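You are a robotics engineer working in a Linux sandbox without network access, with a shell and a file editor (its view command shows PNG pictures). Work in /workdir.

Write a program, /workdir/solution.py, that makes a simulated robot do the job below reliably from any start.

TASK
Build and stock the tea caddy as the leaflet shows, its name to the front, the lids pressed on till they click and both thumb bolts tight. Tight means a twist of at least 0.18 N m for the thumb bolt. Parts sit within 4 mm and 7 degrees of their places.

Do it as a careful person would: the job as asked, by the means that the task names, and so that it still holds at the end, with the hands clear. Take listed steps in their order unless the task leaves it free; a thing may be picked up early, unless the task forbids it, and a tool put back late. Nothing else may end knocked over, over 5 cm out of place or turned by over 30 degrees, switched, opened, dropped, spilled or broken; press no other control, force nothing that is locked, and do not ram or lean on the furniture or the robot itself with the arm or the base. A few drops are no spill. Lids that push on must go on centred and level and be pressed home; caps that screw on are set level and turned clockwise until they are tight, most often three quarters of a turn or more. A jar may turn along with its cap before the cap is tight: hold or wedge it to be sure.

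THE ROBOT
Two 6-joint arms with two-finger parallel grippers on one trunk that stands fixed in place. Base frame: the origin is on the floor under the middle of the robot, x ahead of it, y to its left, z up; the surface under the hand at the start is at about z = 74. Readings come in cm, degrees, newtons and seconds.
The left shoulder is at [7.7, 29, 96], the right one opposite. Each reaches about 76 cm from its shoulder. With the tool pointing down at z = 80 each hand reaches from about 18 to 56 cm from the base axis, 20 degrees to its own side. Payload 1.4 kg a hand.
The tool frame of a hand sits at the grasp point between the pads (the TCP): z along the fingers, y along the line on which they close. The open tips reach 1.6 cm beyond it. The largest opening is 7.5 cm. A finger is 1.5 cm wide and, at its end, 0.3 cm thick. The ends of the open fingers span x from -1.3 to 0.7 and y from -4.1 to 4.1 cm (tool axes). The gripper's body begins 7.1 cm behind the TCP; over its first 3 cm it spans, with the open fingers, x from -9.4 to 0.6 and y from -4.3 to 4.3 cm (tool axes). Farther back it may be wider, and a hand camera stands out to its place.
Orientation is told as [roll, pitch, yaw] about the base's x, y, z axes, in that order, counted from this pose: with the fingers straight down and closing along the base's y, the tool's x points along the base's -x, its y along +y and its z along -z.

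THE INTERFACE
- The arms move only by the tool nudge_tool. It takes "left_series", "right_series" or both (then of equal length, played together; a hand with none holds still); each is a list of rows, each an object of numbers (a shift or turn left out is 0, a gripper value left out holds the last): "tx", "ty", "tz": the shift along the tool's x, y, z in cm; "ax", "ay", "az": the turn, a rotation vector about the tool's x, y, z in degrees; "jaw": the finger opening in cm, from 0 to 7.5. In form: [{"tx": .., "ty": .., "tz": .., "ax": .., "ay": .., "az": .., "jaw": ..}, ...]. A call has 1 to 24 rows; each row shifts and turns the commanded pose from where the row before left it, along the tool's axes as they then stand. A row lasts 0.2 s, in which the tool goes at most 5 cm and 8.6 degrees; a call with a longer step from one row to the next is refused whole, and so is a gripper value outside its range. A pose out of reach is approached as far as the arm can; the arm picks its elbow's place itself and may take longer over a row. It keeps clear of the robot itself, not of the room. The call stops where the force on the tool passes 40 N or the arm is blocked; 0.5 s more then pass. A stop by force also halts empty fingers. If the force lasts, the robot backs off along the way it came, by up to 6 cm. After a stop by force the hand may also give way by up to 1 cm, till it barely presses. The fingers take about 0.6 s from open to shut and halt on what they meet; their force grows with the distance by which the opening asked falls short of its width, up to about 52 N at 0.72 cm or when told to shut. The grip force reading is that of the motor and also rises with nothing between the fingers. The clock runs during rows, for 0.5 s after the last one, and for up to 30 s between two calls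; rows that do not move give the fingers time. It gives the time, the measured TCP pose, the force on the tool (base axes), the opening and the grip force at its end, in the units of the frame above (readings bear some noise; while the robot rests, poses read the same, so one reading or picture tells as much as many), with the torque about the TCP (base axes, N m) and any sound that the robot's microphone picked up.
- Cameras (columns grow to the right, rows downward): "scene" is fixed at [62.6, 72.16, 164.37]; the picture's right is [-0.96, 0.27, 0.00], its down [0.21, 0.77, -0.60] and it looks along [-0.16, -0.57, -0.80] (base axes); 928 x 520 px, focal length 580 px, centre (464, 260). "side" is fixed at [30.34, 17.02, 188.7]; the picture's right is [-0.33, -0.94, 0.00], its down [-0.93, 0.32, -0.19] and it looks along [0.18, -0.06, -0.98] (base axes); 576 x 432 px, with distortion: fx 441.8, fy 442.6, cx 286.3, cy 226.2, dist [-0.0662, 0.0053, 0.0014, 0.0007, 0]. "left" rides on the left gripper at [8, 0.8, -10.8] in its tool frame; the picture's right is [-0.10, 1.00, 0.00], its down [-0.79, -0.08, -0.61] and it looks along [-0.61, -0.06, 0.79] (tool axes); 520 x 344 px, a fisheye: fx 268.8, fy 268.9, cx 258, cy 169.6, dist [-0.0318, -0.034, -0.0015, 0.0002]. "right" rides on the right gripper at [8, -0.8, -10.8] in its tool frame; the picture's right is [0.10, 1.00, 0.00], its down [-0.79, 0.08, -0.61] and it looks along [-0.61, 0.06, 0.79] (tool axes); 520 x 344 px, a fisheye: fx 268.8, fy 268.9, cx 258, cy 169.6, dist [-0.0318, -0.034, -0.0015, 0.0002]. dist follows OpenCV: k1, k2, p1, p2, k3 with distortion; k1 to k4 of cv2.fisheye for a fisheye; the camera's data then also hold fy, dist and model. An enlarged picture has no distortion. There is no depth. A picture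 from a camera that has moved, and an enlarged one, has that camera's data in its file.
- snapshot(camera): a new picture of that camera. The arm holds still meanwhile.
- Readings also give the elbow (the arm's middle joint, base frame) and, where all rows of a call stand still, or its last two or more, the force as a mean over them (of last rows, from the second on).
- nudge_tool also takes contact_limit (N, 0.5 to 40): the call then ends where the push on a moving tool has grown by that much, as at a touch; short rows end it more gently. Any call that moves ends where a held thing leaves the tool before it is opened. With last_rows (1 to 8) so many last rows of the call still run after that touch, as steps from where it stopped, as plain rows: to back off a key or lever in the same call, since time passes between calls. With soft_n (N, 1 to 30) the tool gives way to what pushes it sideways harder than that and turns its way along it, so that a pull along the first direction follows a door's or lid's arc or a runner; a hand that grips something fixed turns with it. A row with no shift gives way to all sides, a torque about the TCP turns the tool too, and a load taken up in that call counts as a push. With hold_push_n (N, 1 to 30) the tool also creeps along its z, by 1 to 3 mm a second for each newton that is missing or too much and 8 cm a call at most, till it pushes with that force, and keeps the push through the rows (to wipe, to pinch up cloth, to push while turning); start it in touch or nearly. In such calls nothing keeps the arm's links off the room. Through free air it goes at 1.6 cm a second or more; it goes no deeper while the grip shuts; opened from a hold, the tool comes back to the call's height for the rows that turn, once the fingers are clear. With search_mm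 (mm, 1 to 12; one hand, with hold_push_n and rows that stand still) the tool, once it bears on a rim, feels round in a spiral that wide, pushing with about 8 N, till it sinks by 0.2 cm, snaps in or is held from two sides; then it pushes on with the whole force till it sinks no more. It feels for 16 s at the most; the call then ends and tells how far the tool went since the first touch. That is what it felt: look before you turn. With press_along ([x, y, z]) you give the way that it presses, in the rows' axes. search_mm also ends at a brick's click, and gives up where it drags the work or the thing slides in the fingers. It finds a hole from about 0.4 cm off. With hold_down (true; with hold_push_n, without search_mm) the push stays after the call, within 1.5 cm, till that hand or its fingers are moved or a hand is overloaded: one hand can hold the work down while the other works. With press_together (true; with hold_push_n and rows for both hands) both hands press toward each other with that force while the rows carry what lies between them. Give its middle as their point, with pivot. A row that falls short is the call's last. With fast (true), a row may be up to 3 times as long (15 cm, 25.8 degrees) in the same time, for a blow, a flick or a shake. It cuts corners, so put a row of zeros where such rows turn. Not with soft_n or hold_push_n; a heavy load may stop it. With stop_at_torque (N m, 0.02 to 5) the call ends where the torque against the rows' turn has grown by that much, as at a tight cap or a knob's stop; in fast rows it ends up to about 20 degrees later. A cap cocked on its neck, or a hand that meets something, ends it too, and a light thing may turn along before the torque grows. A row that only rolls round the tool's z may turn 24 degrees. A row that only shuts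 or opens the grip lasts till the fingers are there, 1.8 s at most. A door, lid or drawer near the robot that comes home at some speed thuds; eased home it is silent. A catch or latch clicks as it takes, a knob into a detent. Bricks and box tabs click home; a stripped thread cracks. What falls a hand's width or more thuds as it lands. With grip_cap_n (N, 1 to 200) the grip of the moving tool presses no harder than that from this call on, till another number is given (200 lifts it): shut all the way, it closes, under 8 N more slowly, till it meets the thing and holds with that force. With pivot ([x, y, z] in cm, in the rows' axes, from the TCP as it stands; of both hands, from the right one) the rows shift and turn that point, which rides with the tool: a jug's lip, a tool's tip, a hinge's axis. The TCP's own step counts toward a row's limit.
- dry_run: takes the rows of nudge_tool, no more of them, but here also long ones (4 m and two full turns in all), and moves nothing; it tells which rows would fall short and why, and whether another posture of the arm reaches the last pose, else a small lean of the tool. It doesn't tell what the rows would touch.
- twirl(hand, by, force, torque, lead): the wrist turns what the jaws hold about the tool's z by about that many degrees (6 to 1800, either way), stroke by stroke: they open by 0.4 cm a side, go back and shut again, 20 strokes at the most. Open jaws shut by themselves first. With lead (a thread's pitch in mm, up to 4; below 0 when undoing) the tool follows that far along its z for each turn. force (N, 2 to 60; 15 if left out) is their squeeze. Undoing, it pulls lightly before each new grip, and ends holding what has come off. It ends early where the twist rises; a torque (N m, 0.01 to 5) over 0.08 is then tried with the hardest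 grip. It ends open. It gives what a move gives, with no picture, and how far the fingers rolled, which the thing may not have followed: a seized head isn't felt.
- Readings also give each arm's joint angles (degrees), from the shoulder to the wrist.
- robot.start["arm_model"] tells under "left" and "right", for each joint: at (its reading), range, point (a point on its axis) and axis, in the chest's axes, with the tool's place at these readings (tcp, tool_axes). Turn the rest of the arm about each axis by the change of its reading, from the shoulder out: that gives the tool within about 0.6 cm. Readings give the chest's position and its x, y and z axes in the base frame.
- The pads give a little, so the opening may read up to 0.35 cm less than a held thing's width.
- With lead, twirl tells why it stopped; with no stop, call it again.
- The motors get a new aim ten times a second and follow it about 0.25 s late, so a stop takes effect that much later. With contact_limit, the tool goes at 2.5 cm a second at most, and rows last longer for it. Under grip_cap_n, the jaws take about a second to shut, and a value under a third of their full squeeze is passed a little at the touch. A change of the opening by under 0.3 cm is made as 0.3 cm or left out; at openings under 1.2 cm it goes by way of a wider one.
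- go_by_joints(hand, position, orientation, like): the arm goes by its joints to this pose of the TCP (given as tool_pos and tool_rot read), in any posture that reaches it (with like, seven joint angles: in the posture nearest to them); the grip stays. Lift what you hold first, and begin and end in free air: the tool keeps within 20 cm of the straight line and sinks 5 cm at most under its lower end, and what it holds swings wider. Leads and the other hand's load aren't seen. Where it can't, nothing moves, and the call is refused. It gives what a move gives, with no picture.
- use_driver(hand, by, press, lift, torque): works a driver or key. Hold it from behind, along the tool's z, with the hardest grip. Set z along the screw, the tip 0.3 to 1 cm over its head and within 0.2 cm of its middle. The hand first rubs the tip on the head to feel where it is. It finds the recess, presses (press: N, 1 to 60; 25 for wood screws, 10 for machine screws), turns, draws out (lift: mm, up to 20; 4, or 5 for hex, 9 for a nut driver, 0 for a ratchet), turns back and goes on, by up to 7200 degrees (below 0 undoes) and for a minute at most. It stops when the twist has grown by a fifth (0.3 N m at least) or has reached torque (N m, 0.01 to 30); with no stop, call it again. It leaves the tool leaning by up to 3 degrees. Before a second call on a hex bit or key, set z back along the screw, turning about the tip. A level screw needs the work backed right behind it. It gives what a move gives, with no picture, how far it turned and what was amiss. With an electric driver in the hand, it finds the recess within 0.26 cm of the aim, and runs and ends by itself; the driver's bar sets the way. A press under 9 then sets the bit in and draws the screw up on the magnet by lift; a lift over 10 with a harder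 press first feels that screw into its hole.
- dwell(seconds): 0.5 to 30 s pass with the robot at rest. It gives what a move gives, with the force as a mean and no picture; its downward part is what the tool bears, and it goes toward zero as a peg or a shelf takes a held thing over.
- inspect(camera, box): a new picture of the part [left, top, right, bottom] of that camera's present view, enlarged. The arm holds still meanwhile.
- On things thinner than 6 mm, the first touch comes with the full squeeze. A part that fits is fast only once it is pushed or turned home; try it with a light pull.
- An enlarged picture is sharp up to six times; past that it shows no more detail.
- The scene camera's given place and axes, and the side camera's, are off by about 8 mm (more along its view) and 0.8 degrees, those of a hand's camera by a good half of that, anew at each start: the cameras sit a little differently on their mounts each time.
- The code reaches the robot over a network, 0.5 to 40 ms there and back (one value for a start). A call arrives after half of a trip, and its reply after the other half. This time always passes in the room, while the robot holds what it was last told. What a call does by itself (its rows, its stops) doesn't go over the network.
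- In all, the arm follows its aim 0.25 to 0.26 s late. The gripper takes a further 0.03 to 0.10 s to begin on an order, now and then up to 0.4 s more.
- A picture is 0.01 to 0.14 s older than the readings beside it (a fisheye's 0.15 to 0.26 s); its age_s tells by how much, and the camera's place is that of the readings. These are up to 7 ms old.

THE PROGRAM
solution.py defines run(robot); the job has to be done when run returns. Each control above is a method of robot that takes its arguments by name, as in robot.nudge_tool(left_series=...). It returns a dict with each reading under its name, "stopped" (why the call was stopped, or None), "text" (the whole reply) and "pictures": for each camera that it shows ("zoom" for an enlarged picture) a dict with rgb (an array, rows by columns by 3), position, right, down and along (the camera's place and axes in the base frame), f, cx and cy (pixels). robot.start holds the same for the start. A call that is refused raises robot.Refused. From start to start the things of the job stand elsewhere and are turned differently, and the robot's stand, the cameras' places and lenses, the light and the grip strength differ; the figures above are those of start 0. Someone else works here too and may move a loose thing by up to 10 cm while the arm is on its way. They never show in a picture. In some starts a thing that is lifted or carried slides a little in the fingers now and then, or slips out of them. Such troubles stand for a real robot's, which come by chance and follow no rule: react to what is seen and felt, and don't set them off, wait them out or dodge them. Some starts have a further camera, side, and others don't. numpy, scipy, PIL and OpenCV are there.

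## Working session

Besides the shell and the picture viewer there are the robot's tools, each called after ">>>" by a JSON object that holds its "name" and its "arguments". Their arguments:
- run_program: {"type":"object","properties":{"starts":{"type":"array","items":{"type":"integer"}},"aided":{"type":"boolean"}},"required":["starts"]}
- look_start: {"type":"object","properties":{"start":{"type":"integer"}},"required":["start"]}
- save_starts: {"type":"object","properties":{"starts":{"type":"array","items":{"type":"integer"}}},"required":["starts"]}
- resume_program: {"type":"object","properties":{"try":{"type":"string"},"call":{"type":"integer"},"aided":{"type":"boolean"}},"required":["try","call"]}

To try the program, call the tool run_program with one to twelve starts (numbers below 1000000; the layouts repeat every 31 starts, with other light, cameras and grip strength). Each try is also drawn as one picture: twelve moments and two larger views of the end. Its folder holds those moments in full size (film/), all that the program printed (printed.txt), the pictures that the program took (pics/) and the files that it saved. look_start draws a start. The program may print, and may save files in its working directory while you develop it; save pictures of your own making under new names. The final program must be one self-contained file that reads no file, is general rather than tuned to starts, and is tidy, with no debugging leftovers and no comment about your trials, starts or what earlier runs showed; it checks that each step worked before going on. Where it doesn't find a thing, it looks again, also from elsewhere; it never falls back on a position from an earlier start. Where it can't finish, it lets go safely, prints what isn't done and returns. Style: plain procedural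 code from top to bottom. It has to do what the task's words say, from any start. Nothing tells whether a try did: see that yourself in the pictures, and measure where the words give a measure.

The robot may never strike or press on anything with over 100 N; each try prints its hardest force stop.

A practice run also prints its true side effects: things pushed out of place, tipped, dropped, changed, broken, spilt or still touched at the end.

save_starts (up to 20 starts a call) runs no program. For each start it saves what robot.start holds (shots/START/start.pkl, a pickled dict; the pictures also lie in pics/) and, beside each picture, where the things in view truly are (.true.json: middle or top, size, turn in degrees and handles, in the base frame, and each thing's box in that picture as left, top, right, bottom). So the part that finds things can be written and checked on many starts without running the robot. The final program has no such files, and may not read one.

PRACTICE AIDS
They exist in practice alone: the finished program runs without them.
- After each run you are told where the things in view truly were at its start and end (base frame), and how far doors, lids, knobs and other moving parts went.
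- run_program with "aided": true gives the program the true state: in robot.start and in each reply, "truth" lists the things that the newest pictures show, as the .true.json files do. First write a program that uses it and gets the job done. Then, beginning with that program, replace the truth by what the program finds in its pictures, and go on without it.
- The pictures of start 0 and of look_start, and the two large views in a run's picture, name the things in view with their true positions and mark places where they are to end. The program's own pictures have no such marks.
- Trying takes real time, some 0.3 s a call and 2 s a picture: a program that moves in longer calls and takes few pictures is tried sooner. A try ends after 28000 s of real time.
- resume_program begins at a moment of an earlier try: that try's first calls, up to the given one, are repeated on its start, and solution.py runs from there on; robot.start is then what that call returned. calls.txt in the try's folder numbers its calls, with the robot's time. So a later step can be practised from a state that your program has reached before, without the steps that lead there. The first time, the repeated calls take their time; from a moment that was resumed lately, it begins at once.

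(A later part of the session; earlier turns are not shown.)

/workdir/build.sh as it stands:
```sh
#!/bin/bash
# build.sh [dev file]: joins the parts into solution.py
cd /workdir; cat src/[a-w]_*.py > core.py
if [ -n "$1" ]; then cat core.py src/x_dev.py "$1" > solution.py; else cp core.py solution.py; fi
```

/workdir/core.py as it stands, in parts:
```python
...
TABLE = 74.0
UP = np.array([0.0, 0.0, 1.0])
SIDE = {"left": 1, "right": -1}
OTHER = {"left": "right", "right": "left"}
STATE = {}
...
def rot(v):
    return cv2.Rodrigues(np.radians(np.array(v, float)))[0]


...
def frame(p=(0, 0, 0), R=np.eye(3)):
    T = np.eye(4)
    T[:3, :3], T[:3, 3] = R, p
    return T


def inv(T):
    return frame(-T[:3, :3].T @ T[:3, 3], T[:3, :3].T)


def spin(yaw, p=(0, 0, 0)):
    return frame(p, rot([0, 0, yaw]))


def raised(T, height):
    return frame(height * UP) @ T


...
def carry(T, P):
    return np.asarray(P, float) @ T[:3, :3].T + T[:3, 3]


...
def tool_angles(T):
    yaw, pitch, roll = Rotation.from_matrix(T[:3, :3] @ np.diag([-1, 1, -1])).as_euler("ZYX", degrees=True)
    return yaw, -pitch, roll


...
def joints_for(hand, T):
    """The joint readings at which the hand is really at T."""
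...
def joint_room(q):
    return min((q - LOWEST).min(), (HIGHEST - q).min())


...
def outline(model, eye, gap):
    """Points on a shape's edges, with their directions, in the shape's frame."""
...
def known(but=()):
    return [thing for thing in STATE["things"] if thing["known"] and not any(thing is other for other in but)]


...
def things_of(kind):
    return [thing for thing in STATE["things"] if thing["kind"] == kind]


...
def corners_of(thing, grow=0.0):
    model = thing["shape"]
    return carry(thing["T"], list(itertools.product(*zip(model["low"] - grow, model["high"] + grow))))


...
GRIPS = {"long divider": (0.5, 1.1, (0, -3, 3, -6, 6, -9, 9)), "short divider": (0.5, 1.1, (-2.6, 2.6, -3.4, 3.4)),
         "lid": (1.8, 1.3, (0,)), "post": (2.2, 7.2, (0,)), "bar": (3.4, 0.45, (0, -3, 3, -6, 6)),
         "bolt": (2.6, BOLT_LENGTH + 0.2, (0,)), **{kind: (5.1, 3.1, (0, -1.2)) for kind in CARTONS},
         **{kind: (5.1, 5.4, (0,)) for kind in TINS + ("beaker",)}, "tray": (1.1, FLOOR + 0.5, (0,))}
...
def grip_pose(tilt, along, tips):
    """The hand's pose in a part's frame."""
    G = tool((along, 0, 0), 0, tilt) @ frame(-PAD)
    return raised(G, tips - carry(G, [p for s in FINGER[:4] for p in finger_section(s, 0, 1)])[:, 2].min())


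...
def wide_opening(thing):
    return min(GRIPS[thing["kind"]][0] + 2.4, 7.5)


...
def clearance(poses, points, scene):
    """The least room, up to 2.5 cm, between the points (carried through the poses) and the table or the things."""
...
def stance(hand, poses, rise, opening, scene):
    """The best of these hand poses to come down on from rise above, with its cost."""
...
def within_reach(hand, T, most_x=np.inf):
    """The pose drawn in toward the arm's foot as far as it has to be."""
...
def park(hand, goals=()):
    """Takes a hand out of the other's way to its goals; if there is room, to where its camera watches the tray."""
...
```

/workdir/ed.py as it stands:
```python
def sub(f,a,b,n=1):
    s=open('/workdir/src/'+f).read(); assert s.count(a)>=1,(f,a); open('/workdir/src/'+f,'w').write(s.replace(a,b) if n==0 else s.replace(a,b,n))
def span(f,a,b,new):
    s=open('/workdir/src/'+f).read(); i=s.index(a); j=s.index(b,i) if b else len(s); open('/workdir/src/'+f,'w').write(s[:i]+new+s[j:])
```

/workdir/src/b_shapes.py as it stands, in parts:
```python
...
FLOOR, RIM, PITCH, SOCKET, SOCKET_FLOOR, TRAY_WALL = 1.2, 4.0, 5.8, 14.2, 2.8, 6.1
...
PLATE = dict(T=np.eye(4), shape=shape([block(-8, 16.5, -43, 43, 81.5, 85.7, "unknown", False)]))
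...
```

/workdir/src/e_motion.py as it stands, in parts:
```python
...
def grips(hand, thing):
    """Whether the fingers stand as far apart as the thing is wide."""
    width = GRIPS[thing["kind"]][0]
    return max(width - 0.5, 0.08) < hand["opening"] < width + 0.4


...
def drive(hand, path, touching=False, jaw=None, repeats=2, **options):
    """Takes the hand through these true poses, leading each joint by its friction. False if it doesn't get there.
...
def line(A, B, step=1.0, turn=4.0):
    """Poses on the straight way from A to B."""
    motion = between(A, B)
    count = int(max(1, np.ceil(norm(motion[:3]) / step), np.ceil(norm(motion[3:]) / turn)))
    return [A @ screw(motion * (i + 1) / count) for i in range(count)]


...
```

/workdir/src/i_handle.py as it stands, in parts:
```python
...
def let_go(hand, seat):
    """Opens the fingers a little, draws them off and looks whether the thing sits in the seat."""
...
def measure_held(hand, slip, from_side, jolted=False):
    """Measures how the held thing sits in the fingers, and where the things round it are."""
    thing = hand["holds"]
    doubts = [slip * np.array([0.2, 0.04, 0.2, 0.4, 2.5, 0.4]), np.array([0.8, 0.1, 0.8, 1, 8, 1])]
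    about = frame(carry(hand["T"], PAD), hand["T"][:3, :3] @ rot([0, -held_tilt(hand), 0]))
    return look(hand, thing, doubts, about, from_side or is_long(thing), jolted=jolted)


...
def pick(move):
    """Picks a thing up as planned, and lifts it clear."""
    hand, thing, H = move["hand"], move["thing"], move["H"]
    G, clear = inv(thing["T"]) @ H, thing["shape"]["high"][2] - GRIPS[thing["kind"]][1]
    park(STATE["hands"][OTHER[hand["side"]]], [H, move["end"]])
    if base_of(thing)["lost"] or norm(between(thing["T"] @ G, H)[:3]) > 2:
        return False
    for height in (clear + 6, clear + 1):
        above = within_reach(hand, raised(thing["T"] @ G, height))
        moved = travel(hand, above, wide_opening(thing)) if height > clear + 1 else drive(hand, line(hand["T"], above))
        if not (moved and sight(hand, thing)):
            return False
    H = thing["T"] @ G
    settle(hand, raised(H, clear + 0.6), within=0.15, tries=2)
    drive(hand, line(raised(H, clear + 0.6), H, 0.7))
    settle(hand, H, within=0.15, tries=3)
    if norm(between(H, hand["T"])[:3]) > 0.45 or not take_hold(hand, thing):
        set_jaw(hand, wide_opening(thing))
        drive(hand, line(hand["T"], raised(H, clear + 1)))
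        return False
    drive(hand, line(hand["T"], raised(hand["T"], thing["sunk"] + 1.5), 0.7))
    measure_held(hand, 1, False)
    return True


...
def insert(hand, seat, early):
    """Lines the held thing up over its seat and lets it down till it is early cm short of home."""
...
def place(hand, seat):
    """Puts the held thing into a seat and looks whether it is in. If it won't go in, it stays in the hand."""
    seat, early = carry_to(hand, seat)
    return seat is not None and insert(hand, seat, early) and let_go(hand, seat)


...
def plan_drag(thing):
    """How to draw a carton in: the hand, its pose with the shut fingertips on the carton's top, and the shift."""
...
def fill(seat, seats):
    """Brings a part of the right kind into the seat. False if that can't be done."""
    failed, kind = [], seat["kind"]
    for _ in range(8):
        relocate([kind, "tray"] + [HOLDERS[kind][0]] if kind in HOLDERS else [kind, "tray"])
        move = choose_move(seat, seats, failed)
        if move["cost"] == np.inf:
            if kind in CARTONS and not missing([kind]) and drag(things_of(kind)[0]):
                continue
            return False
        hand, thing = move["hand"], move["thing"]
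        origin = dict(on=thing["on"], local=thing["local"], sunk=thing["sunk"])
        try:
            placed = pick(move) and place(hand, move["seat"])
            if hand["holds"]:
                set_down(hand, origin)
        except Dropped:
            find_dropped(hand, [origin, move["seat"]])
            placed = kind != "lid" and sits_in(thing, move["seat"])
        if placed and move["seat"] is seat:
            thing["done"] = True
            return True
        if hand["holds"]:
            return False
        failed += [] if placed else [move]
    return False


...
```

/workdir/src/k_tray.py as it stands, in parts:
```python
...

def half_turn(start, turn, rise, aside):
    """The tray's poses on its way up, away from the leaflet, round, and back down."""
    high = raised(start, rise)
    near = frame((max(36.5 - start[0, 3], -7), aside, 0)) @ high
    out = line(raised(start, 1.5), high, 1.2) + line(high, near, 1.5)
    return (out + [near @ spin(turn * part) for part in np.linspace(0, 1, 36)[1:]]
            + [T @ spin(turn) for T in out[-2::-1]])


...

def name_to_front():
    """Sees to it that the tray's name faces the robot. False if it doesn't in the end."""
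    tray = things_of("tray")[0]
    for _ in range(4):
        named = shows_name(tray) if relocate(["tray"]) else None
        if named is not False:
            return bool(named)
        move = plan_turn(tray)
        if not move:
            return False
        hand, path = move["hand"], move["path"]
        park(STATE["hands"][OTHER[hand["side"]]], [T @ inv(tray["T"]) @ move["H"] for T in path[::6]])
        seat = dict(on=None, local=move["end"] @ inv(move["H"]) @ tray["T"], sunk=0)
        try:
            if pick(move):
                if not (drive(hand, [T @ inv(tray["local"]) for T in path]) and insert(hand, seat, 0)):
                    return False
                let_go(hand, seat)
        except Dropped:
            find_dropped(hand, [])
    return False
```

```bash
cd /workdir; cat > tmp/p.py <<'EOF'
from ed import *
span('k_tray.py','def half_turn(','def name_to_front','''def half_turn(hand, H, G, start, turn, rise):
    """The hand's way from its grip H on the tray: up, away from the leaflet, round, and back over the tray's place."""
    near = frame((max(36.5 - start[0, 3], -7), 6 * SIDE[hand["side"]], rise)) @ start
    first, last = [within_reach(hand, raised(T, rise)) for T in (H, start @ spin(turn) @ G)]
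    circle = [near @ spin(turn * part) @ G for part in np.linspace(0.12, 0.88, 28)]
    return [first] + line(first, circle[0], 1.5) + circle[1:] + line(circle[-1], last, 1.5)


def plan_turn(tray):
    """The best way for one hand to turn the tray round by a long wall: a move with a path, or None.

    To reach the far wall the fingers may have to lean; the tray squares up between them as it is lifted.
    """
    start, scene, tips, best = tray["T"], known([tray]), GRIPS["tray"][1], dict(cost=np.inf)
    surface = outline(tray["shape"], 50 * UP, 1.0)[0]
    surface = np.c_[surface, np.full(len(surface), 0.3)]
    for slant, along, tilt, wall, flip, hand in itertools.product(
            (0, 6, 12, 17), (0, -2.5, 2.5), (0, -12, 12), (-TRAY_WALL, TRAY_WALL), (0, 180), STATE["hands"].values()):
        G = spin(flip, (0, wall, 0)) @ grip_pose(tilt, along, tips)
        H = start @ frame((0, wall, tips + 0.025 * slant), rot([slant, 0, 0])) @ frame((0, -wall, -tips)) @ G
        cost, end = slant / 8 + abs(along) / 2 + abs(tilt) / 30, start @ spin(180) @ G
        cost += sum(stance(hand, [T], 3, wide_opening(tray), scene)[0] for T in (H, end)) if cost < best["cost"] else 0
        for rise, turn in itertools.product((7, 10, 13, 16), (180, -180)) if cost < best["cost"] else ():
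            path = half_turn(hand, H, G, start, turn, rise)
            if (min(joint_room(joints_for(hand, T)) for T in path[::2]) > 1
                    and clearance([T @ inv(G) for T in path[::2]], surface, scene + [PLATE]) > 2):
                best = dict(cost=cost, hand=hand, thing=tray, H=H, end=end, path=path)
                break
    return best if best["cost"] < np.inf else None


''')
span('k_tray.py','''        hand, path = move["hand"], move["path"]''','''        except Dropped''','''        hand, path, seat = move["hand"], move["path"], dict(on=None, local=tray["T"] @ spin(180), sunk=0)
        park(STATE["hands"][OTHER[hand["side"]]], path[::6])
        try:
            if pick(move):
                if not (drive(hand, line(hand["T"], path[0]) + path) and measure_held(hand, 2, False, True)
                        and insert(hand, seat, 0)):
                    return False
                let_go(hand, seat)
''')
sub('i_handle.py','''    drive(hand, line(hand["T"], raised(hand["T"], thing["sunk"] + 1.5), 0.7))
''','''    rise = thing["sunk"] + 1.5 + np.clip(TABLE - corners_of(thing)[:, 2].min(), 0, 4)
    drive(hand, line(hand["T"], within_reach(hand, raised(hand["T"], rise)), 0.7))
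''')
sub('e_motion.py','''    return max(width - 0.5, 0.08) < hand["opening"] < width + 0.4''','''    return max(width - 0.5, 0.08) < hand["opening"] < width + (0.8 if thing["kind"] == "tray" else 0.4)''')
EOF
PYTHONPATH=. python3 tmp/p.py; ./build.sh e2.py; cat > t31.py <<'EOF'
exec(open('mock.py').read().split("if __name__")[0])
for s in (3,0,1,2,4,5,8,10,13,14,18):
    start(s); t=time.time(); tray=things_of('tray')[0]; m=plan_turn(tray)
    if m: print(s,'%.1f'%m['cost'],m['hand']['side'],np.round(tool_angles(m['H'])),np.round(tool_angles(m['end'])),m['H'][:3,3],m['path'][len(m['path'])//2][:3,3],joints_for(m['hand'],m['H']).round(),joints_for(m['hand'],m['end']).round(),'%.1fs'%(time.time()-t))
    else: print(s,None)
start(0)
for k in ('sugar','coffee','short divider'):
    for t in things_of(k): t['known']=False
t=time.time(); h,H,sh=plan_drag(things_of('creamer')[0]); print(things_of('creamer')[0]['T'][:3,3],h['side'],carry(H,[0,0,1.65]),H[:3,:3],joints_for(h,H),sh,time.time()-t)
EOF
python3 t31.py
```

```text
3 None
0 5.6 left [ 92.  -0. -12.] [-88.  -0.   0.] [59.18  7.83 77.61] [44.15  9.97 87.35] [ 20.  73.  37.  62.  95. 112.] [ 27.  57.  68.  57.  90. -60.] 1.3s
1 1.1 left [-91.   0.   0.] [89. -0.  0.] [41.15 19.83 77.35] [40.17 19.38 87.35] [ 22.  37. 106.  38.  91. -69.] [ 7. 56. 71. 54. 91. 95.] 0.3s
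2 None
4 1.2 left [-90.  -0.   0.] [90. -0.  0.] [37.57 17.81 77.35] [36.77 17.53 87.35] [ 27.  36. 109.  36.  88. -62.] [ 10.  52.  78.  51.  88. 101.] 0.4s
5 3.3 left [-95.  -0.   0.] [85. -0.  0.] [36.97  1.68 77.35] [38.56  3.27 93.35] [ 48.  51.  79.  47.  90. -47.] [ 26.  59.  64.  54.  91. 112.] 2.5s
8 4.3 left [90. -0. -6.] [-90.  -0.   0.] [59.14  8.15 77.49] [48.25  5.65 84.35] [ 20.  68.  45.  56.  88. 112.] [ 39.  64.  55.  57.  87. -50.] 1.0s
10 2.0 left [88. -0. -6.] [-92.  -0.   0.] [58.23 18.71 77.49] [44.59 19.09 87.35] [ 9. 63. 57. 54. 91. 99.] [ 22.  46.  90.  43.  90. -68.] 0.8s
13 3.1 left [ 94.  -0. -12.] [-86.  -0.   0.] [61.19 14.54 77.61] [48.95 14.24 84.35] [ 13.  68.  47.  55.  92. 105.] [ 25.  59.  65.  58.  89. -62.] 0.6s
14 1.6 left [-85.  -0.   0.] [95. -0.  0.] [40.88 12.73 77.35] [40.53 12.94 84.35] [ 31.  46.  89.  47.  90. -54.] [ 14.  62.  60.  61.  90. 109.] 0.3s
18 1.7 left [-88. -12.   0.] [ 92. -12.   0.] [40.85 10.74 77.43] [40.38 10.82 87.43] [ 37.  51.  82.  54.  98. -48.] [ 12.  56.  73.  48.  76. 107.] 0.7s
[ 81.46 -28.87  74.  ] right [ 81.06 -28.87  78.6 ] [[-0.07 -0.33  0.94]
 [-0.97  0.25  0.01]
 [-0.24 -0.91 -0.34]] [  5.86  89.88  30.6   -8.12  97.   -70.22] [-11.34   3.93  -0.  ] 2.5060691833496094
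```

```bash
cd /workdir; cat > t32.py <<'EOF'
exec(open('mock.py').read().split("if __name__")[0])
for s in (3,2):
    start(s); tray=things_of('tray')[0]; S=tray['T']; h=STATE['hands']['left']; tips=1.7
    for slant,along,tilt,skew in itertools.product((6,12,17),(0,2.5),(0,-12,-24),(0,-6)):
        wall=6.1; G=spin(180,(0,wall,0))@grip_pose(tilt,along,tips); H=S@frame((0,wall,tips+.025*slant),rot([slant,0,skew]))@frame((0,-wall,-tips))@G; E=S@spin(180)@G
        a,b=[stance(h,[T],3,3.5,known([tray]))[0] for T in (H,E)]
        print(s,slant,along,tilt,skew,joints_for(h,H).round(),joints_for(h,E).round(),'%.1f %.1f'%(a,b)) if skew==0 and s==3 or a+b<99 else 0
EOF
python3 t32.py
```

```text
3 6 0 0 0 [ 29.  84.  15.  77.  92. 113.] [ 42.  66.  51.  64.  90. -53.] inf 0.6
3 6 0 -12 0 [ 25.  81.  24.  67.  80. 110.] [ 45.  85.  15.  88.  99. -50.] inf inf
3 6 0 -24 0 [ 22.  74.  41.  53.  68. 108.] [ 48.  88.  15.  94. 108. -45.] 1.3 inf
3 6 2.5 0 0 [ 26.  84.  15.  77.  92. 111.] [ 45.  72.  39.  70.  90. -51.] inf 1.1
3 6 2.5 -12 0 [ 23.  75.  36.  61.  80. 108.] [ 47.  85.  15.  88.  99. -47.] 1.7 inf
3 6 2.5 -24 0 [ 20.  72.  46.  51.  67. 105.] [ 50.  88.  15.  95. 107. -43.] 1.1 inf
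3 12 0 0 0 [ 30.  74.  36.  60.  94. 114.] [ 42.  66.  51.  64.  90. -53.] 3.4 0.6
3 12 0 0 -6 [ 29.  76.  32.  62.  94. 107.] [ 42.  66.  51.  64.  90. -53.] 2.9 0.6
3 12 0 -12 0 [ 26.  68.  51.  47.  82. 110.] [ 45.  85.  15.  88.  99. -50.] 1.4 inf
3 12 0 -24 0 [ 23.  67.  58.  38.  70. 108.] [ 48.  88.  15.  94. 108. -45.] 1.1 inf
3 12 2.5 0 0 [ 27.  69.  45.  55.  94. 111.] [ 45.  72.  39.  70.  90. -51.] 1.7 1.1
3 12 2.5 0 -6 [ 27.  72.  40.  58.  93. 105.] [ 45.  72.  39.  70.  90. -51.] 1.3 1.1
3 12 2.5 -12 0 [ 23.  65.  56.  45.  82. 108.] [ 47.  85.  15.  88.  99. -47.] 1.1 inf
3 12 2.5 -24 0 [ 20.  65.  61.  38.  69. 105.] [ 50.  88.  15.  95. 107. -43.] 0.9 inf
3 17 0 0 0 [ 30.  65.  53.  46.  97. 114.] [ 42.  66.  51.  64.  90. -53.] inf 0.6
3 17 0 0 -6 [ 30.  66.  52.  47.  96. 108.] [ 42.  66.  51.  64.  90. -53.] 1.1 0.6
3 17 0 -12 0 [ 27.  62.  63.  36.  84. 110.] [ 45.  85.  15.  88.  99. -50.] 1.3 inf
3 17 0 -24 0 [ 23.  62.  68.  28.  71. 108.] [ 48.  88.  15.  94. 108. -45.] 1.0 inf
3 17 2.5 0 0 [ 28.  62.  59.  43.  96. 112.] [ 45.  72.  39.  70.  90. -51.] 1.6 1.1
3 17 2.5 0 -6 [ 27.  64.  56.  45.  95. 105.] [ 45.  72.  39.  70.  90. -51.] 0.9 1.1
3 17 2.5 -12 0 [ 24.  60.  67.  34.  83. 108.] [ 47.  85.  15.  88.  99. -47.] 1.0 inf
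3 17 2.5 -24 0 [ 20.  61.  70.  27.  70. 105.] [ 50.  88.  15.  95. 107. -43.] 0.8 inf
2 6 0 0 -6 [ 30.  69.  43.  58.  92. 113.] [ 45.  58.  65.  54.  90. -46.] 2.5 0.4
2 6 0 -12 -6 [ 27.  65.  54.  49.  80. 110.] [ 48.  70.  45.  70.  99. -42.] 1.3 0.8
2 6 2.5 0 -6 [ 28.  66.  49.  55.  92. 111.] [ 48.  62.  56.  58.  90. -44.] 1.5 0.5
2 12 0 0 -6 [ 31.  61.  60.  44.  95. 114.] [ 45.  58.  65.  54.  90. -46.] 2.6 0.4
2 12 0 -12 -6 [ 27.  59.  67.  36.  82. 110.] [ 48.  70.  45.  70.  99. -42.] 1.2 0.8
2 12 2.5 0 -6 [ 29.  59.  64.  42.  94. 111.] [ 48.  62.  56.  58.  90. -44.] 1.4 0.5
2 17 0 0 -6 [ 32.  56.  70.  34.  97. 114.] [ 45.  58.  65.  54.  90. -46.] 2.8 0.4
2 17 0 -12 -6 [ 28.  55.  76.  26.  84. 110.] [ 48.  70.  45.  70.  99. -42.] 1.2 0.8
2 17 2.5 0 -6 [ 29.  54.  74.  32.  96. 111.] [ 48.  62.  56.  58.  90. -44.] 1.4 0.5
```

```bash
cd /workdir; cat > tmp/p.py <<'EOF'
from ed import *
sub('k_tray.py','''    near = frame((max(36.5 - start[0, 3], -7), 6 * SIDE[hand["side"]], rise)) @ start
''','''    near = frame((38, 10 * SIDE[hand["side"]], TABLE + rise), start[:3, :3])
''')
span('k_tray.py','    for slant, along, tilt, wall','        cost += sum(','''    for slant, skew, along, tilt, wall, flip, hand in itertools.product(
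            (0, 6, 12, 17), (0, -6, 6), (0, -2.5, 2.5), (0, -12, 12), (-TRAY_WALL, TRAY_WALL), (0, 180),
            STATE["hands"].values()):
        G = spin(flip, (0, wall, 0)) @ grip_pose(tilt, along, tips)
        H = start @ frame((0, wall, tips + 0.025 * slant), rot([slant, 0, skew])) @ frame((0, -wall, -tips)) @ G
        cost, end = slant / 8 + abs(skew) / 4 + abs(along) / 2 + abs(tilt) / 30, start @ spin(180) @ G
''')
sub('k_tray.py','the fingers may have to lean;','the fingers may have to come aslant or askew;')
sub('k_tray.py','; the tray squares up between them as it is lifted.','; the tray squares up as it is lifted.')
EOF
PYTHONPATH=. python3 tmp/p.py; ./build.sh e2.py; python3 t31.py
```

```text
3 5.4 left [ 78.   1. -17.] [-96.  -0.   0.] [55.43 -1.23 77.7 ] [37.39  3.93 90.35] [ 30.  66.  52.  47.  96. 108.] [ 42.  66.  51.  64.  90. -53.] 3.1s
0 3.5 left [ 92.  -0. -12.] [-88.  -0.   0.] [59.08 10.32 77.61] [37.79  3.9  87.35] [ 17.  69.  46.  57.  94. 110.] [ 30.  60.  62.  60.  90. -57.] 2.2s
1 1.1 left [-91.   0.   0.] [89. -0.  0.] [41.15 19.83 77.35] [37.92  3.9  84.35] [ 22.  37. 106.  38.  91. -69.] [ 7. 56. 71. 54. 91. 95.] 0.3s
2 4.8 left [ 78. -12.  -6.] [-95. -12.   0.] [53.43 -1.3  77.57] [38.23  3.9  90.43] [ 27.  65.  54.  49.  80. 110.] [ 48.  70.  45.  70.  99. -42.] 2.8s
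4 1.2 left [-90.  -0.   0.] [90. -0.  0.] [37.57 17.81 77.35] [38.09  3.9  84.35] [ 27.  36. 109.  36.  88. -62.] [ 10.  52.  78.  51.  88. 101.] 0.4s
5 2.2 left [-95. -12.   0.] [ 85. -12.  -0.] [37.16  4.   77.43] [37.73  3.91 87.43] [ 49.  56.  72.  57.  99. -45.] [ 25.  58.  69.  46.  79. 111.] 1.0s
8 3.5 left [ 89. -12.  -6.] [-90. -12.   0.] [59.13  5.82 77.58] [38.25  3.91 84.43] [ 19.  67.  51.  47.  77. 111.] [ 40.  71.  44.  69.  96. -48.] 1.4s
10 2.0 left [88. -0. -6.] [-92.  -0.   0.] [58.23 18.71 77.49] [37.28  3.94 87.35] [ 9. 63. 57. 54. 91. 99.] [ 22.  46.  90.  43.  90. -68.] 1.1s
13 3.1 left [ 94.  -0. -12.] [-86.  -0.   0.] [61.19 14.54 77.61] [37.97  3.9  87.35] [ 13.  68.  47.  55.  92. 105.] [ 25.  59.  65.  58.  89. -62.] 1.8s
14 1.6 left [-85.  -0.   0.] [95. -0.  0.] [40.88 12.73 77.35] [38.56  3.92 84.35] [ 31.  46.  89.  47.  90. -54.] [ 14.  62.  60.  61.  90. 109.] 0.4s
18 1.7 left [-88. -12.   0.] [ 92. -12.   0.] [40.85 10.74 77.43] [38.43  3.92 84.43] [ 37.  51.  82.  54.  98. -48.] [ 12.  56.  73.  48.  76. 107.] 0.7s
[ 81.46 -28.87  74.  ] right [ 81.06 -28.87  78.6 ] [[-0.07 -0.33  0.94]
 [-0.97  0.25  0.01]
 [-0.24 -0.91 -0.34]] [  5.86  89.88  30.6   -8.12  97.   -70.22] [-11.34   3.93  -0.  ] 2.677156686782837
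```

```bash
cd /workdir; export OMP_NUM_THREADS=1; python3 mock.py 4 0; python3 -m pyflakes solution.py 2>/dev/null | head; df -h . | tail -1
```

```text
Bolt tight: 0.30 N m.
Bolt tight: 0.30 N m.
4 ...................... 393 754 real 28
Bolt tight: 0.30 N m.
Bolt tight: 0.30 N m.
0 ...................... 439 851 real 43
/dev/vda        252G  5.0G   77G   7% /
```

>>> {"name": "run_program", "arguments": {"starts": [0,3,1,5], "aided": true}}

```text
start 0: the program ran to its end; ended at 704 s after 426 calls; force stops 0; side effects: none; picture: runs/028_start0/film.png
truly, at the start (base frame, cm): tea caddy middle [53.0, 10.3, 76.0], turned -88.0 degrees; long divider middle [39.8, 8.0, 75.8], turned -91.0 degrees; short divider middle [56.8, -12.3, 75.8], turned -90.0 degrees; short divider middle [56.8, -16.5, 75.8], turned -90.0 degrees; short divider middle [56.8, -20.7, 75.8], turned -90.0 degrees; sugar carton middle [69.9, -26.2, 76.3], turned -150.0 degrees; coffee carton middle [34.9, -21.5, 76.3], turned 115.0 degrees; creamer carton middle [80.9, -28.8, 76.3], turned -55.0 degrees; cocoa carton middle [40.7, -10.6, 76.3], turned -3.0 degrees; black tea tin middle [56.4, 34.1, 77.7], turned 81.0 degrees; green tea tin middle [69.1, 21.6, 77.7], turned 34.0 degrees; camomile tin middle [33.9, 49.9, 77.7], turned -32.0 degrees; spoon beaker middle [52.2, 46.7, 77.7], turned 128.0 degrees; handle post middle [44.8, -28.6, 79.2], turned -107.0 degrees; handle post middle [43.2, -34.0, 79.2], turned -107.0 degrees; handle bar middle [32.0, 2.3, 75.0], turned -95.0 degrees
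truly, at the end (base frame, cm): tea caddy middle [52.8, 10.3, 76.0], turned -88.0 degrees; long divider middle [52.9, 10.3, 76.6], turned -88.0 degrees; short divider middle [53.1, 4.5, 76.6], turned -88.0 degrees; short divider middle [52.8, 10.3, 76.6], turned -88.0 degrees; short divider middle [52.6, 16.1, 76.6], turned -88.0 degrees; sugar carton middle [49.7, 19.0, 77.5], turned -88.0 degrees; coffee carton middle [49.9, 13.1, 77.5], turned 92.0 degrees; creamer carton middle [50.3, 7.4, 77.7], turned -88.0 degrees; cocoa carton middle [40.7, -10.6, 76.3], turned -3.0 degrees; black tea tin middle [56.4, 34.1, 77.7], turned 81.0 degrees; green tea tin middle [69.1, 21.6, 77.7], turned 34.0 degrees; camomile tin middle [33.9, 49.9, 77.7], turned -32.0 degrees; spoon beaker middle [52.2, 46.7, 77.7], turned 128.0 degrees; handle post middle [42.7, -29.8, 79.2], turned -112.0 degrees; handle post middle [40.5, -35.1, 79.2], turned -112.0 degrees; handle bar middle [32.0, 2.3, 75.0], turned -95.0 degrees
Not done: creamer in place, cocoa in place, black tea in place, green tea in place, camomile in place, beaker in place, lid in place, lid in place, lid in place, post in place, post in place, bar in place, bolt in place, bolt in place, bolt tight, bolt tight.

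start 3: the program ran to its end; ended at 60 s after 25 calls; force stops 0; side effects: none; picture: runs/028_start3/film.png
truly, at the start (base frame, cm): tea caddy middle [49.5, -0.4, 76.0], turned 84.0 degrees; long divider middle [36.0, 0.3, 75.8], turned -89.0 degrees; short divider middle [53.6, -21.6, 75.8], turned -85.0 degrees; short divider middle [53.9, -25.8, 75.8], turned -85.0 degrees; short divider middle [54.3, -30.0, 75.8], turned -85.0 degrees; sugar carton middle [28.1, -25.5, 76.3], turned -110.0 degrees; coffee carton middle [41.6, -28.7, 76.3], turned 94.0 degrees; creamer carton middle [52.9, -52.2, 76.3], turned -55.0 degrees; cocoa carton middle [33.5, -46.6, 76.3], turned -161.0 degrees; black tea tin middle [47.7, 23.6, 77.7], turned 14.0 degrees; green tea tin middle [61.9, 37.6, 77.7], turned -10.0 degrees; camomile tin middle [46.0, 37.9, 77.7], turned -90.0 degrees; spoon beaker middle [28.5, 36.3, 77.7], turned -89.0 degrees; handle post middle [52.1, -36.8, 79.2], turned -98.0 degrees; handle post middle [51.3, -42.3, 79.2], turned -98.0 degrees; handle bar middle [26.4, -2.5, 75.0], turned -89.0 degrees
truly, at the end (base frame, cm): tea caddy middle [49.5, -0.4, 76.0], turned 84.0 degrees; long divider middle [36.0, 0.3, 75.8], turned -89.0 degrees; short divider middle [53.6, -21.6, 75.8], turned -85.0 degrees; short divider middle [53.9, -25.8, 75.8], turned -85.0 degrees; short divider middle [54.3, -30.0, 75.8], turned -85.0 degrees; sugar carton middle [28.1, -25.5, 76.3], turned -110.0 degrees; coffee carton middle [41.6, -28.7, 76.3], turned 94.0 degrees; creamer carton middle [52.9, -52.2, 76.3], turned -55.0 degrees; cocoa carton middle [33.5, -46.6, 76.3], turned -161.0 degrees; black tea tin middle [47.7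, 23.6, 77.7], turned 14.0 degrees; green tea tin middle [61.9, 37.6, 77.7], turned -10.0 degrees; camomile tin middle [46.0, 37.9, 77.7], turned -90.0 degrees; spoon beaker middle [28.5, 36.3, 77.7], turned -89.0 degrees; handle post middle [52.1, -36.8, 79.2], turned -98.0 degrees; handle post middle [51.3, -42.3, 79.2], turned -98.0 degrees; handle bar middle [26.4, -2.5, 75.0], turned -89.0 degrees
Not done: name to the front, long divider in place, short divider in place, short divider in place, short divider in place, sugar in place, coffee in place, creamer in place, cocoa in place, black tea in place, green tea in place, camomile in place, beaker in place, lid in place, lid in place, lid in place, post in place, post in place, bar in place, bolt in place, bolt in place, bolt tight, bolt tight.

start 1: the program ran to its end; ended at 243 s after 149 calls; force stops 0; side effects: none; picture: runs/028_start1/film.png
truly, at the start (base frame, cm): tea caddy middle [46.4, 20.3, 76.0], turned -91.0 degrees; long divider middle [33.3, 16.8, 75.8], turned -86.0 degrees; short divider middle [48.4, -1.8, 75.8], turned -89.0 degrees; short divider middle [48.4, -6.0, 75.8], turned -89.0 degrees; short divider middle [48.4, -10.2, 75.8], turned -89.0 degrees; sugar carton middle [36.5, -5.5, 76.3], turned -83.0 degrees; coffee carton middle [26.0, -20.6, 76.3], turned 20.0 degrees; creamer carton middle [35.2, -21.2, 76.3], turned -30.0 degrees; cocoa carton middle [34.1, -13.3, 76.3], turned 1.0 degrees; black tea tin middle [60.5, 54.4, 77.7], turned 46.0 degrees; green tea tin middle [26.0, 59.2, 77.7], turned 39.0 degrees; camomile tin middle [43.8, 43.9, 77.7], turned -174.0 degrees; spoon beaker middle [44.3, 60.3, 77.7], turned 91.0 degrees; handle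 post middle [51.7, -17.6, 79.2], turned -101.0 degrees; handle post middle [50.6, -23.1, 79.2], turned -101.0 degrees; handle bar middle [25.3, 21.5, 75.0], turned -95.0 degrees
truly, at the end (base frame, cm): tea caddy middle [46.4, 20.3, 76.0], turned -91.0 degrees; long divider middle [46.4, 20.3, 76.6], turned -91.0 degrees; short divider middle [46.5, 26.1, 76.6], turned -91.0 degrees; short divider middle [48.4, -6.4, 75.8], turned -89.0 degrees; short divider middle [48.5, -10.6, 75.8], turned -89.0 degrees; sugar carton middle [36.5, -5.5, 76.3], turned -83.0 degrees; coffee carton middle [26.0, -20.6, 76.3], turned 20.0 degrees; creamer carton middle [35.2, -21.2, 76.3], turned -30.0 degrees; cocoa carton middle [34.1, -13.3, 76.3], turned 1.0 degrees; black tea tin middle [60.5, 54.4, 77.7], turned 46.0 degrees; green tea tin middle [26.0, 59.2, 77.7], turned 39.0 degrees; camomile tin middle [43.8, 43.9, 77.7], turned -174.0 degrees; spoon beaker middle [44.3, 60.3, 77.7], turned 91.0 degrees; handle post middle [51.7, -17.6, 79.2], turned -101.0 degrees; handle post middle [50.6, -23.1, 79.2], turned -101.0 degrees; handle bar middle [25.3, 21.5, 75.0], turned -95.0 degrees
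Not done: short divider in place, short divider in place, sugar in place, coffee in place, creamer in place, cocoa in place, black tea in place, green tea in place, camomile in place, beaker in place, lid in place, lid in place, lid in place, post in place, post in place, bar in place, bolt in place, bolt in place, bolt tight, bolt tight.

start 5: the program ran to its end; ended at 522 s after 349 calls; force stops 0; side effects: none; picture: runs/028_start5/film.png
truly, at the start (base frame, cm): tea caddy middle [44.1, 2.8, 76.0], turned -95.0 degrees; long divider middle [29.3, 5.4, 75.8], turned -86.0 degrees; short divider middle [50.1, -18.8, 75.8], turned -78.0 degrees; short divider middle [50.9, -22.9, 75.8], turned -78.0 degrees; short divider middle [51.8, -27.0, 75.8], turned -78.0 degrees; sugar carton middle [38.7, -42.8, 76.3], turned -36.0 degrees; coffee carton middle [25.0, -36.0, 76.3], turned -139.0 degrees; creamer carton middle [37.1, -33.9, 76.3], turned 174.0 degrees; cocoa carton middle [24.4, -22.2, 76.3], turned -154.0 degrees; black tea tin middle [43.0, 24.7, 77.7], turned -18.0 degrees; green tea tin middle [41.2, 36.0, 77.7], turned 72.0 degrees; camomile tin middle [60.7, 29.0, 77.7], turned 53.0 degrees; spoon beaker middle [48.9, 44.4, 77.7], turned 177.0 degrees; handle post middle [54.7, -34.4, 79.2], turned -96.0 degrees; handle post middle [54.2, -40.0, 79.2], turned -96.0 degrees; handle bar middle [22.7, 3.7, 75.0], turned -89.0 degrees
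truly, at the end (base frame, cm): tea caddy middle [44.1, 2.8, 76.0], turned -95.0 degrees; long divider middle [44.1, 2.8, 76.6], turned -95.0 degrees; short divider middle [44.6, 8.6, 76.6], turned -95.0 degrees; short divider middle [44.1, 2.8, 76.6], turned -95.0 degrees; short divider middle [43.5, -3.0, 76.6], turned -95.0 degrees; sugar carton middle [42.0, 11.7, 77.5], turned 84.0 degrees; coffee carton middle [41.6, 6.1, 77.5], turned -95.0 degrees; creamer carton middle [40.8, 0.1, 77.5], turned -95.0 degrees; cocoa carton middle [40.3, -5.7, 77.5], turned -95.0 degrees; black tea tin middle [36.3, 26.1, 76.5], turned 124.0 degrees; green tea tin middle [41.2, 36.0, 77.7], turned 72.0 degrees; camomile tin middle [60.7, 29.0, 77.7], turned 53.0 degrees; spoon beaker middle [48.9, 44.4, 77.7], turned 177.0 degrees; handle post middle [54.7, -34.4, 79.2], turned -96.0 degrees; handle post middle [54.2, -40.0, 79.2], turned -96.0 degrees; handle bar middle [22.7, 3.7, 75.0], turned -89.0 degrees
Not done: black tea in place, green tea in place, camomile in place, beaker in place, lid in place, lid in place, lid in place, post in place, post in place, bar in place, bolt in place, bolt in place, bolt tight, bolt tight.
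```

```bash
cd /workdir; cat runs/028_start3/log.txt | cut -c1-220 | tail -12; echo; grep -v "  drive" runs/028_start1/log.txt | cut -c1-230 | tail -40; echo;  sed -n '/MARK 7/,$p' runs/028_start5/log.txt | cut -c1-230 | head -50
```

```text
8/29   drive l 19  True dq [ 17.06   3.8    5.83  -4.81 -24.88 -45.27] eq [-0.29  0.69  0.07 -0.3   0.11 -0.09] e [ 0.1   0.21 -0.31] F [-1. -0. -1.] o 7.5
9/34   drive r 19  True dq [ 13.62   3.7    3.51  -2.52 -26.24 -51.6 ] eq [-0.48  0.99 -0.31  0.11  0.06 -0.11] e [ 0.09 -0.31 -0.25] F [-0.  1. -2.] o 7.5
14/39   drive l 15  True dq [ 50.4   21.64 -16.4   -1.19  32.56  82.39] eq [-0.1  -0.15  0.21 -0.13  0.01 -0.33] e [0.04 0.04 0.04] F [-2.  1. -2.] o 7.5
15/43   drive r 15  True dq [ 52.8   19.61 -11.86  -5.85  32.99  85.04] eq [ 0.11  0.07  0.01 -0.15  0.22  0.03] e [ 0.03  0.05 -0.1 ] F [-1. -1. -1.] o 7.5
17/43 MARK survey real 91
18/47   drive l 9  True dq [-0.57  0.26  0.03  0.04 -0.62 -0.2 ] eq [ 0.15 -0.01  0.01 -0.06 -0.05  0.19] e [-0.03 -0.1  -0.  ] F [-2.  1. -1.] o 7.5
20/50   drive r 9  True dq [-0.92 -0.11  0.48  0.2  -1.63 -0.53] eq [ 0.13 -0.16 -0.29  0.19  0.15  0.25] e [0.01 0.06 0.2 ] F [2. 1. 1.] o 7.5
22/50 LETTERING left -0.02544642857142857
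23/50 LETTERING right -0.00964785335262904
23/50 MARK name real 107
24/55   drive l 19  True dq [-65.81 -26.41  11.73   6.12  -7.04 -34.84] eq [-0.04 -0.95  0.11  0.15 -0.07  0.31] e [-0.16 -0.07  0.24] F [0. 1. 1.] o 7.5
25/60   drive r 19  True dq [-67.81 -24.47   9.18   7.01  -7.43 -36.92] eq [-0.11 -0.05 -0.15 -0.03 -0.1  -0.18] e [-0.04 -0.14  0.08] F [ 2. -1.  0.] o 7.5

69/98 MARK 0 real 229
69/98 PLAN short divider 1.1 left [ 2. 10.  0.] [ 2.6  -0.    2.06] direct 1s
72/106 look#10 short divider 0.98  le0.98/260 d [-0.    0.03 -0.    0.35 -0.02 -0.04] at [ 22.15   2.37   0.4    0.35  -0.02 -88.37] true [22.06  2.39  0.4 ] yaw 2 tilt 0
74/109 look#11 short divider 0.93  le0.93/240 d [-0.01 -0.02 -0.01  0.6  -0.03  0.11] at [ 22.2    2.35   0.39   0.95  -0.05 -88.21] true [22.06  2.39  0.4 ] yaw 2 tilt 0
83/116   register ['right'] True 0.50 of 568
83/116 look#12 short divider 0.75 x2 le0.34/11 ri0.66/148 sc0.74/135 d [-0.18 -0.15  0.22 -0.07 -0.46  0.53] at [ 22.14   2.39   2.56   0.78  -0.5  -87.54] true [22.16  2.39  2.5 ] yaw 2 tilt 1
86/123 look#13 short divider 0.89  le0.80/16 sc0.89/123 d [ 0.15  0.06  0.29  0.49 -0.05  0.12] at [ -5.55  -0.32   6.58   0.67  -0.3  -90.38] true [-5.5 -0.3  6.1] yaw -1 tilt 1
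87/123 look#14 tray 0.91  le0.91/438 d [ 0.01  0.    0.   -0.   -0.    0.04] at [0. 0. 0. 0. 0. 0.] 
94/130 look#15 short divider 0.87  le0.80/15 sc0.87/116 d [ 0.03  0.    0.    0.23 -0.1   0.08] at [ -5.76  -0.1    4.35   0.33  -0.3  -89.97] true [-5.7  0.   3.9] yaw -1 tilt 0
96/133   TEXT nudge_tool the left tool went since the first touch: [0.0, 0.03, -2.29] | stopped in row 3 (left hand): it sank and bears again, or is held from two sides; the commanded pose is now the measured one
96/136   press 8 {'search_mm': 4} [ 0.    0.03 -2.25] [-1.0, 0.1, 1.4]
98/136 look#16 short divider 0.69  le0.57/9 sc0.71/44 d [ 0.02 -0.01 -0.01  0.09  1.89  0.02] at [ -5.85  -0.26   1.66  -0.08  -1.98 -89.48] true [-5.8 -0.   1.3] yaw 0 tilt 1
102/142 look#17 short divider 0.99  le0.99/105 d [-0.02  0.11 -0.    0.87 -0.12 -0.27] at [ -5.69   0.02   1.2    0.87  -0.12 -90.27] true [-5.8 -0.   1.2] yaw 0 tilt 0
102/142 MARK 1 real 305
102/142 PLAN short divider 1.4 left [ 1. 20. -0.] [2.6  0.   2.15] direct 1s
104/148 look#18 short divider 0.22 x2 le0.22/194 d [ 0.   -0.   -0.01  0.24 -0.03 -0.04] at [ 26.98   2.52   0.39   0.24  -0.03 -88.03] true [26.66  2.47  0.4 ] yaw 2 tilt 8
108/148   find long rack True [33.52 17.08] [33.49 17.27]
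108/148   find short rack True [48.66 -6.03] [48.66 -5.91]
108/148   find camomile True [44.12 44.64] [44.16 44.4 ]
108/148 PLAN short divider 1.8 left [ 1. 35.  0.] [-2.6   0.    2.21] direct 1s
110/157 look#19 short divider 0.24 x2 le0.24/119 d [ 0.01 -0.01 -0.01  0.03 -0.05  0.01] at [ 26.87   2.53   0.39   0.03  -0.05 -87.87] true [26.66  2.47  0.4 ] yaw 2 tilt 8
114/157   find short rack True [48.66 -5.9 ] [48.69 -5.87]
114/157 PLAN short divider 2.1 left [ 1. 30.  0.] [2.6 0.  2.2] direct 1s
116/166 look#20 short divider 0.23 x2 le0.23/137 d [ 0.    0.   -0.01 -0.02 -0.02  0.02] at [ 31.16   2.69   0.39  -0.02  -0.02 -87.97] true [30.86  2.64  0.4 ] yaw 2 tilt 9
120/166   find short rack True [48.68 -5.87] [48.68 -5.9 ]
120/166 PLAN short divider 2.5 left [ 1. 30.  0.] [2.6 0.  2.2] direct 5s
122/179 look#21 short divider 0.23 x2 le0.23/149 d [ 0.   -0.01 -0.01  0.04  0.   -0.01] at [ 26.89   2.55   0.39   0.04   0.   -87.86] true [26.66  2.47  0.4 ] yaw 2 tilt 8
126/179   find short rack True [48.68 -5.89] [48.64 -5.87]
126/179 PLAN short divider 2.8 left [ 1. 30. -0.] [-2.6  0.   2.2] direct 5s
128/191 look#22 short divider 0.22 x2 le0.22/121 d [ 0.   -0.01 -0.01  0.06 -0.03  0.04] at [ 26.89   2.51   0.39   0.06  -0.03 -87.83] true [26.66  2.47  0.4 ] yaw 2 tilt 8
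132/191   find short rack True [48.64 -5.87] [48.64 -5.87]
132/191 PLAN short divider 3.0 left [ 1. 15. -0.] [3.4  0.   2.11] direct 5s
134/204 look#23 short divider 0.22 x2 le0.22/172 d [-0.   -0.02 -0.    0.1  -0.02  0.  ] at [ 26.93   2.54   0.4    0.1   -0.02 -87.82] true [26.66  2.47  0.4 ] yaw 2 tilt 8
138/204   find short rack True [48.63 -5.88] [48.62 -5.88]
138/204 PLAN short divider 3.3 left [ 1. 35.  0.] [3.4  0.   2.21] direct 5s
140/216 look#24 short divider 0.24 x2 le0.24/131 d [ 0.    0.   -0.01 -0.02  0.   -0.01] at [ 31.15   2.67   0.39  -0.02   0.   -87.97] true [30.86  2.64  0.4 ] yaw 2 tilt 9
144/216   find short rack True [48.61 -5.88] [48.62 -5.86]
144/216 PLAN short divider 3.7 left [ 1. 40.  0.] [ 3.4  -0.    2.22] direct 5s
146/230 look#25 short divider 0.23 x2 le0.23/128 d [ 0.    0.01 -0.01 -0.04 -0.02 -0.02] at [ 26.88   2.55   0.39  -0.04  -0.02 -88.04] true [26.66  2.47  0.4 ] yaw 2 tilt 8
146/230 MARK 2 real 495

290/408 MARK 7 real 877
290/408 PLAN black tea 0.4 left [-15.  10.   0.] [-0.   -0.    6.36] direct 0s
291/414   drive r 21  True dq [-64.02 -57.37  35.46  10.65 -32.71 -26.18] eq [-0.04 -0.37  0.28 -0.24  0.05 -0.34] e [-0.13  0.01  0.07] F [ 0.  1. -2.] o 7.5
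292/414   find long rack True [28.23  5.6 ] [28.17  5.78]
293/418   drive l 15  True dq [ 34.    34.86  -9.44 -25.17  30.69  66.42] eq [-0.    0.22 -0.19  0.02 -0.32 -0.01] e [ 0.11 -0.07 -0.04] F [-3.  1. -0.] o 7.5
294/418 look#67 black tea 0.76  le0.76/64 d [ 0.04 -0.07  0.    0.    0.   -0.  ] at [-21.79  -3.07   0.    -0.    -0.    94.87] 
295/421   drive l 6  True dq [  0.19   3.89   6.76 -10.65   0.28   0.1 ] eq [ 0.01  0.03  0.31  0.04 -0.11 -0.02] e [-0.22 -0.01 -0.19] F [-1.  0.  1.] o 7.5
296/421 look#68 black tea 0.85  le0.85/81 d [-0.   -0.02  0.    0.    0.   -0.  ] at [-21.79  -3.07   0.    -0.    -0.    94.88] 
297/423   drive l 1  True dq [ 0.05  0.33  0.21 -0.94  0.08  0.03] eq [-0.15  0.27 -0.15  0.38 -0.08 -0.04] e [-0.11  0.1  -0.1 ] F [-0.  1.  0.] o 7.5
298/424   drive l 1  True dq [ 0.15 -0.27  0.14 -0.38  0.08  0.04] eq [-0.06  0.02  0.1  -0.31 -0.15 -0.04] e [ 0.06 -0.01 -0.06] F [ 2. -1. -1.] o 7.5
299/425   drive l 4  True dq [ 0.08  2.79  2.31 -4.92  0.15  0.05] eq [-0.15 -0.01 -0.12  0.22  0.06 -0.13] e [0.   0.12 0.02] F [-0. -0. -0.] o 7.5
301/428   drive l 3  True dq [-0.01 -1.69 -1.32  3.01 -0.   -0.01] eq [-0.01 -0.19  0.37 -0.38 -0.02 -0.01] e [-0.03  0.   -0.04] F [-0.  1. -2.] o 5.03
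302/428 look#69 black tea 0.74  le0.74/84 d [ 0.04 -0.04 -0.04 -0.18 -0.1  -0.  ] at [-21.85  -3.09   1.34   0.01  -0.23  94.72] true [-21.72  -3.     1.3 ] yaw 77 tilt 0
303/428   TEXT nudge_tool stopped in row 6 (left hand): the held thing left the tool; the commanded pose is now the measured one
305/434   drive l 4  True dq [-0.01 -1.2  -7.54  8.74 -0.   -0.01] eq [-0.07 -0.32  0.69 -0.26 -0.11 -0.07] e [-0.18  0.05 -0.11] F [-0. -0. -1.] o 7.46
307/434 look#70 black tea 0.02 x2 le0.02/37 d [-0.14  0.02 -0.03 -0.05 -0.26 -0.  ] at [-21.84  -3.34  -0.03  -0.05  -0.26  94.95] 
311/434   find long rack True [28.25  5.78] [28.38  5.71]
311/434   find black tea False [42.26 25.23] 
312/442   drive l 19  True dq [-48.67 -34.63  15.09  16.34  -4.83 -17.99] eq [ 0.53 -0.07 -0.23 -0.24  0.3   0.55] e [0.16 0.07 0.12] F [1. 1. 1.] o 7.46
313/446   drive r 19  True dq [-13.63  -2.99  -3.62   3.32  26.56  49.47] eq [0.24 1.2  0.14 0.02 0.55 0.23] e [ 0.07 -0.13 -0.5 ] F [-0.  1. -1.] o 7.5
317/446   find black tea False [42.26 25.23] 
318/453   drive l 19  True dq [ 14.75   3.37   4.23  -2.87 -25.99 -48.3 ] eq [-0.23  0.58  0.11  0.24  0.03 -0.3 ] e [-0.08  0.08 -0.33] F [-1. -0. -1.] o 7.46
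319/458   drive r 19  True dq [ 13.34   2.53   3.27  -3.33 -27.2  -49.14] eq [ 0.08  0.23  0.58 -0.62  0.29  0.24] e [ 0.05 -0.09 -0.35] F [-1.  1. -0.] o 7.5
323/458   find black tea False [42.26 25.23] 
324/463   drive l 15  True dq [ 50.57  22.89 -16.04  -3.11  32.07  82.73] eq [ 0.32  0.16 -0.33  0.13  0.21 -0.06] e [ 0.14 -0.2   0.06] F [-1.  1. -2.] o 7.46
325/467   drive r 15  True dq [ 47.66  22.62 -16.84  -0.57  31.92  79.23] eq [ 0.11  0.34 -0.46  0.33  0.3  -0.12] e [ 0.11  0.04 -0.02] F [-4. -1. -2.] o 7.5
327/467   find black tea False [42.26 25.23] 
328/472   drive l 15  True dq [-38.91  -3.23   8.44 -15.13   1.29  -3.73] eq [-0.38 -0.61 -0.2   0.48 -0.28 -0.23] e [-0.13  0.14  0.43] F [ 2. -0.  1.] o 7.46
329/476   drive r 15  True dq [-36.95  -2.58   7.68 -15.4    1.39  -2.07] eq [-0.05 -1.05  0.38  0.18  0.22  0.13] e [-0.27 -0.06  0.4 ] F [2. 0. 1.] o 7.5
331/476   find black tea False [42.26 25.23] 
332/481   drive l 14  True dq [-26.67 -24.5   12.09  13.85  -7.53 -30.6 ] eq [-0.   -0.38  0.22 -0.23  0.    0.39] e [-0.02  0.04 -0.02] F [2. 1. 0.] o 7.46
333/484   drive r 14  True dq [-24.86 -24.67  13.26  12.82  -7.62 -28.73] eq [ 0.31 -0.56  0.46 -0.49 -0.05  0.22] e [0.04 0.04 0.04] F [ 1. -0.  1.] o 7.5
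335/484   find black tea False [42.26 25.23] 
336/490   drive l 19  True dq [ 15.33   4.69   2.85  -2.65 -25.83 -48.21] eq [ 0.27  0.68  0.13 -0.1   0.08  0.32] e [ 0.02 -0.12 -0.35] F [-2. -0. -1.] o 7.46
337/495   drive r 19  True dq [ 13.46   5.23   2.12  -2.78 -26.76 -49.27] eq [-0.61  0.89 -0.13  0.32 -0.05 -0.57] e [-0.06 -0.3  -0.27] F [-1.  0. -0.] o 7.5
339/495   find black tea False [42.26 25.23] 
339/495   find lid False [32.63 30.14] 
340/500   drive l 15  True dq [ 50.09  23.52 -16.7   -3.09  32.17  82.26] eq [-0.12 -0.16  0.23 -0.26  0.27 -0.35] e [ 0.19  0.09 -0.05] F [-1.  0. -1.] o 7.46
341/504   drive r 15  True dq [ 48.51  22.58 -16.78  -1.81  32.54  80.4 ] eq [ 0.05 -0.14  0.12 -0.03 -0.19 -0.04] e [-0.01  0.08 -0.  ] F [-2. -1. -1.] o 7.5
343/504   find black tea False [42.26 25.23] 
343/504   find lid True [32.63 30.14] [32.68 30.21]
344/509   drive l 15  True dq [-38.47  -2.55   7.45 -14.75   1.13  -3.46] eq [ 0.04 -0.36 -0.23  0.49 -0.05 -0.04] e [-0.07 -0.07  0.32] F [1. 1. 0.] o 7.46
345/513   drive r 15  True dq [-36.87  -1.55   6.53 -15.06   1.87  -2.23] eq [ 0.13 -0.32 -0.29  0.34  0.09 -0.22] e [0.04 0.01 0.3 ] F [ 1. -1.  0.] o 7.5
347/513   find black tea False [42.26 25.23] 
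347/513 PLAN black tea inf 0s
347/513 MARK 8 real 1006
348/518   drive l 15  True dq [-26.91 -24.21  -1.57  26.88  -7.54 -30.6 ] eq [ 0.23 -0.8   0.97 -0.75 -0.07  0.6 ] e [-0.   -0.11 -0.24] F [ 0. -1. -1.] o 7.46
349/522   drive r 15  True dq [-24.98 -25.1    0.3   25.93  -7.47 -28.41] eq [ 0.33 -0.47  0.56 -0.38  0.18  0.56] e [-0.05  0.05 -0.04] F [ 0.  0. -1.] o 7.5
```

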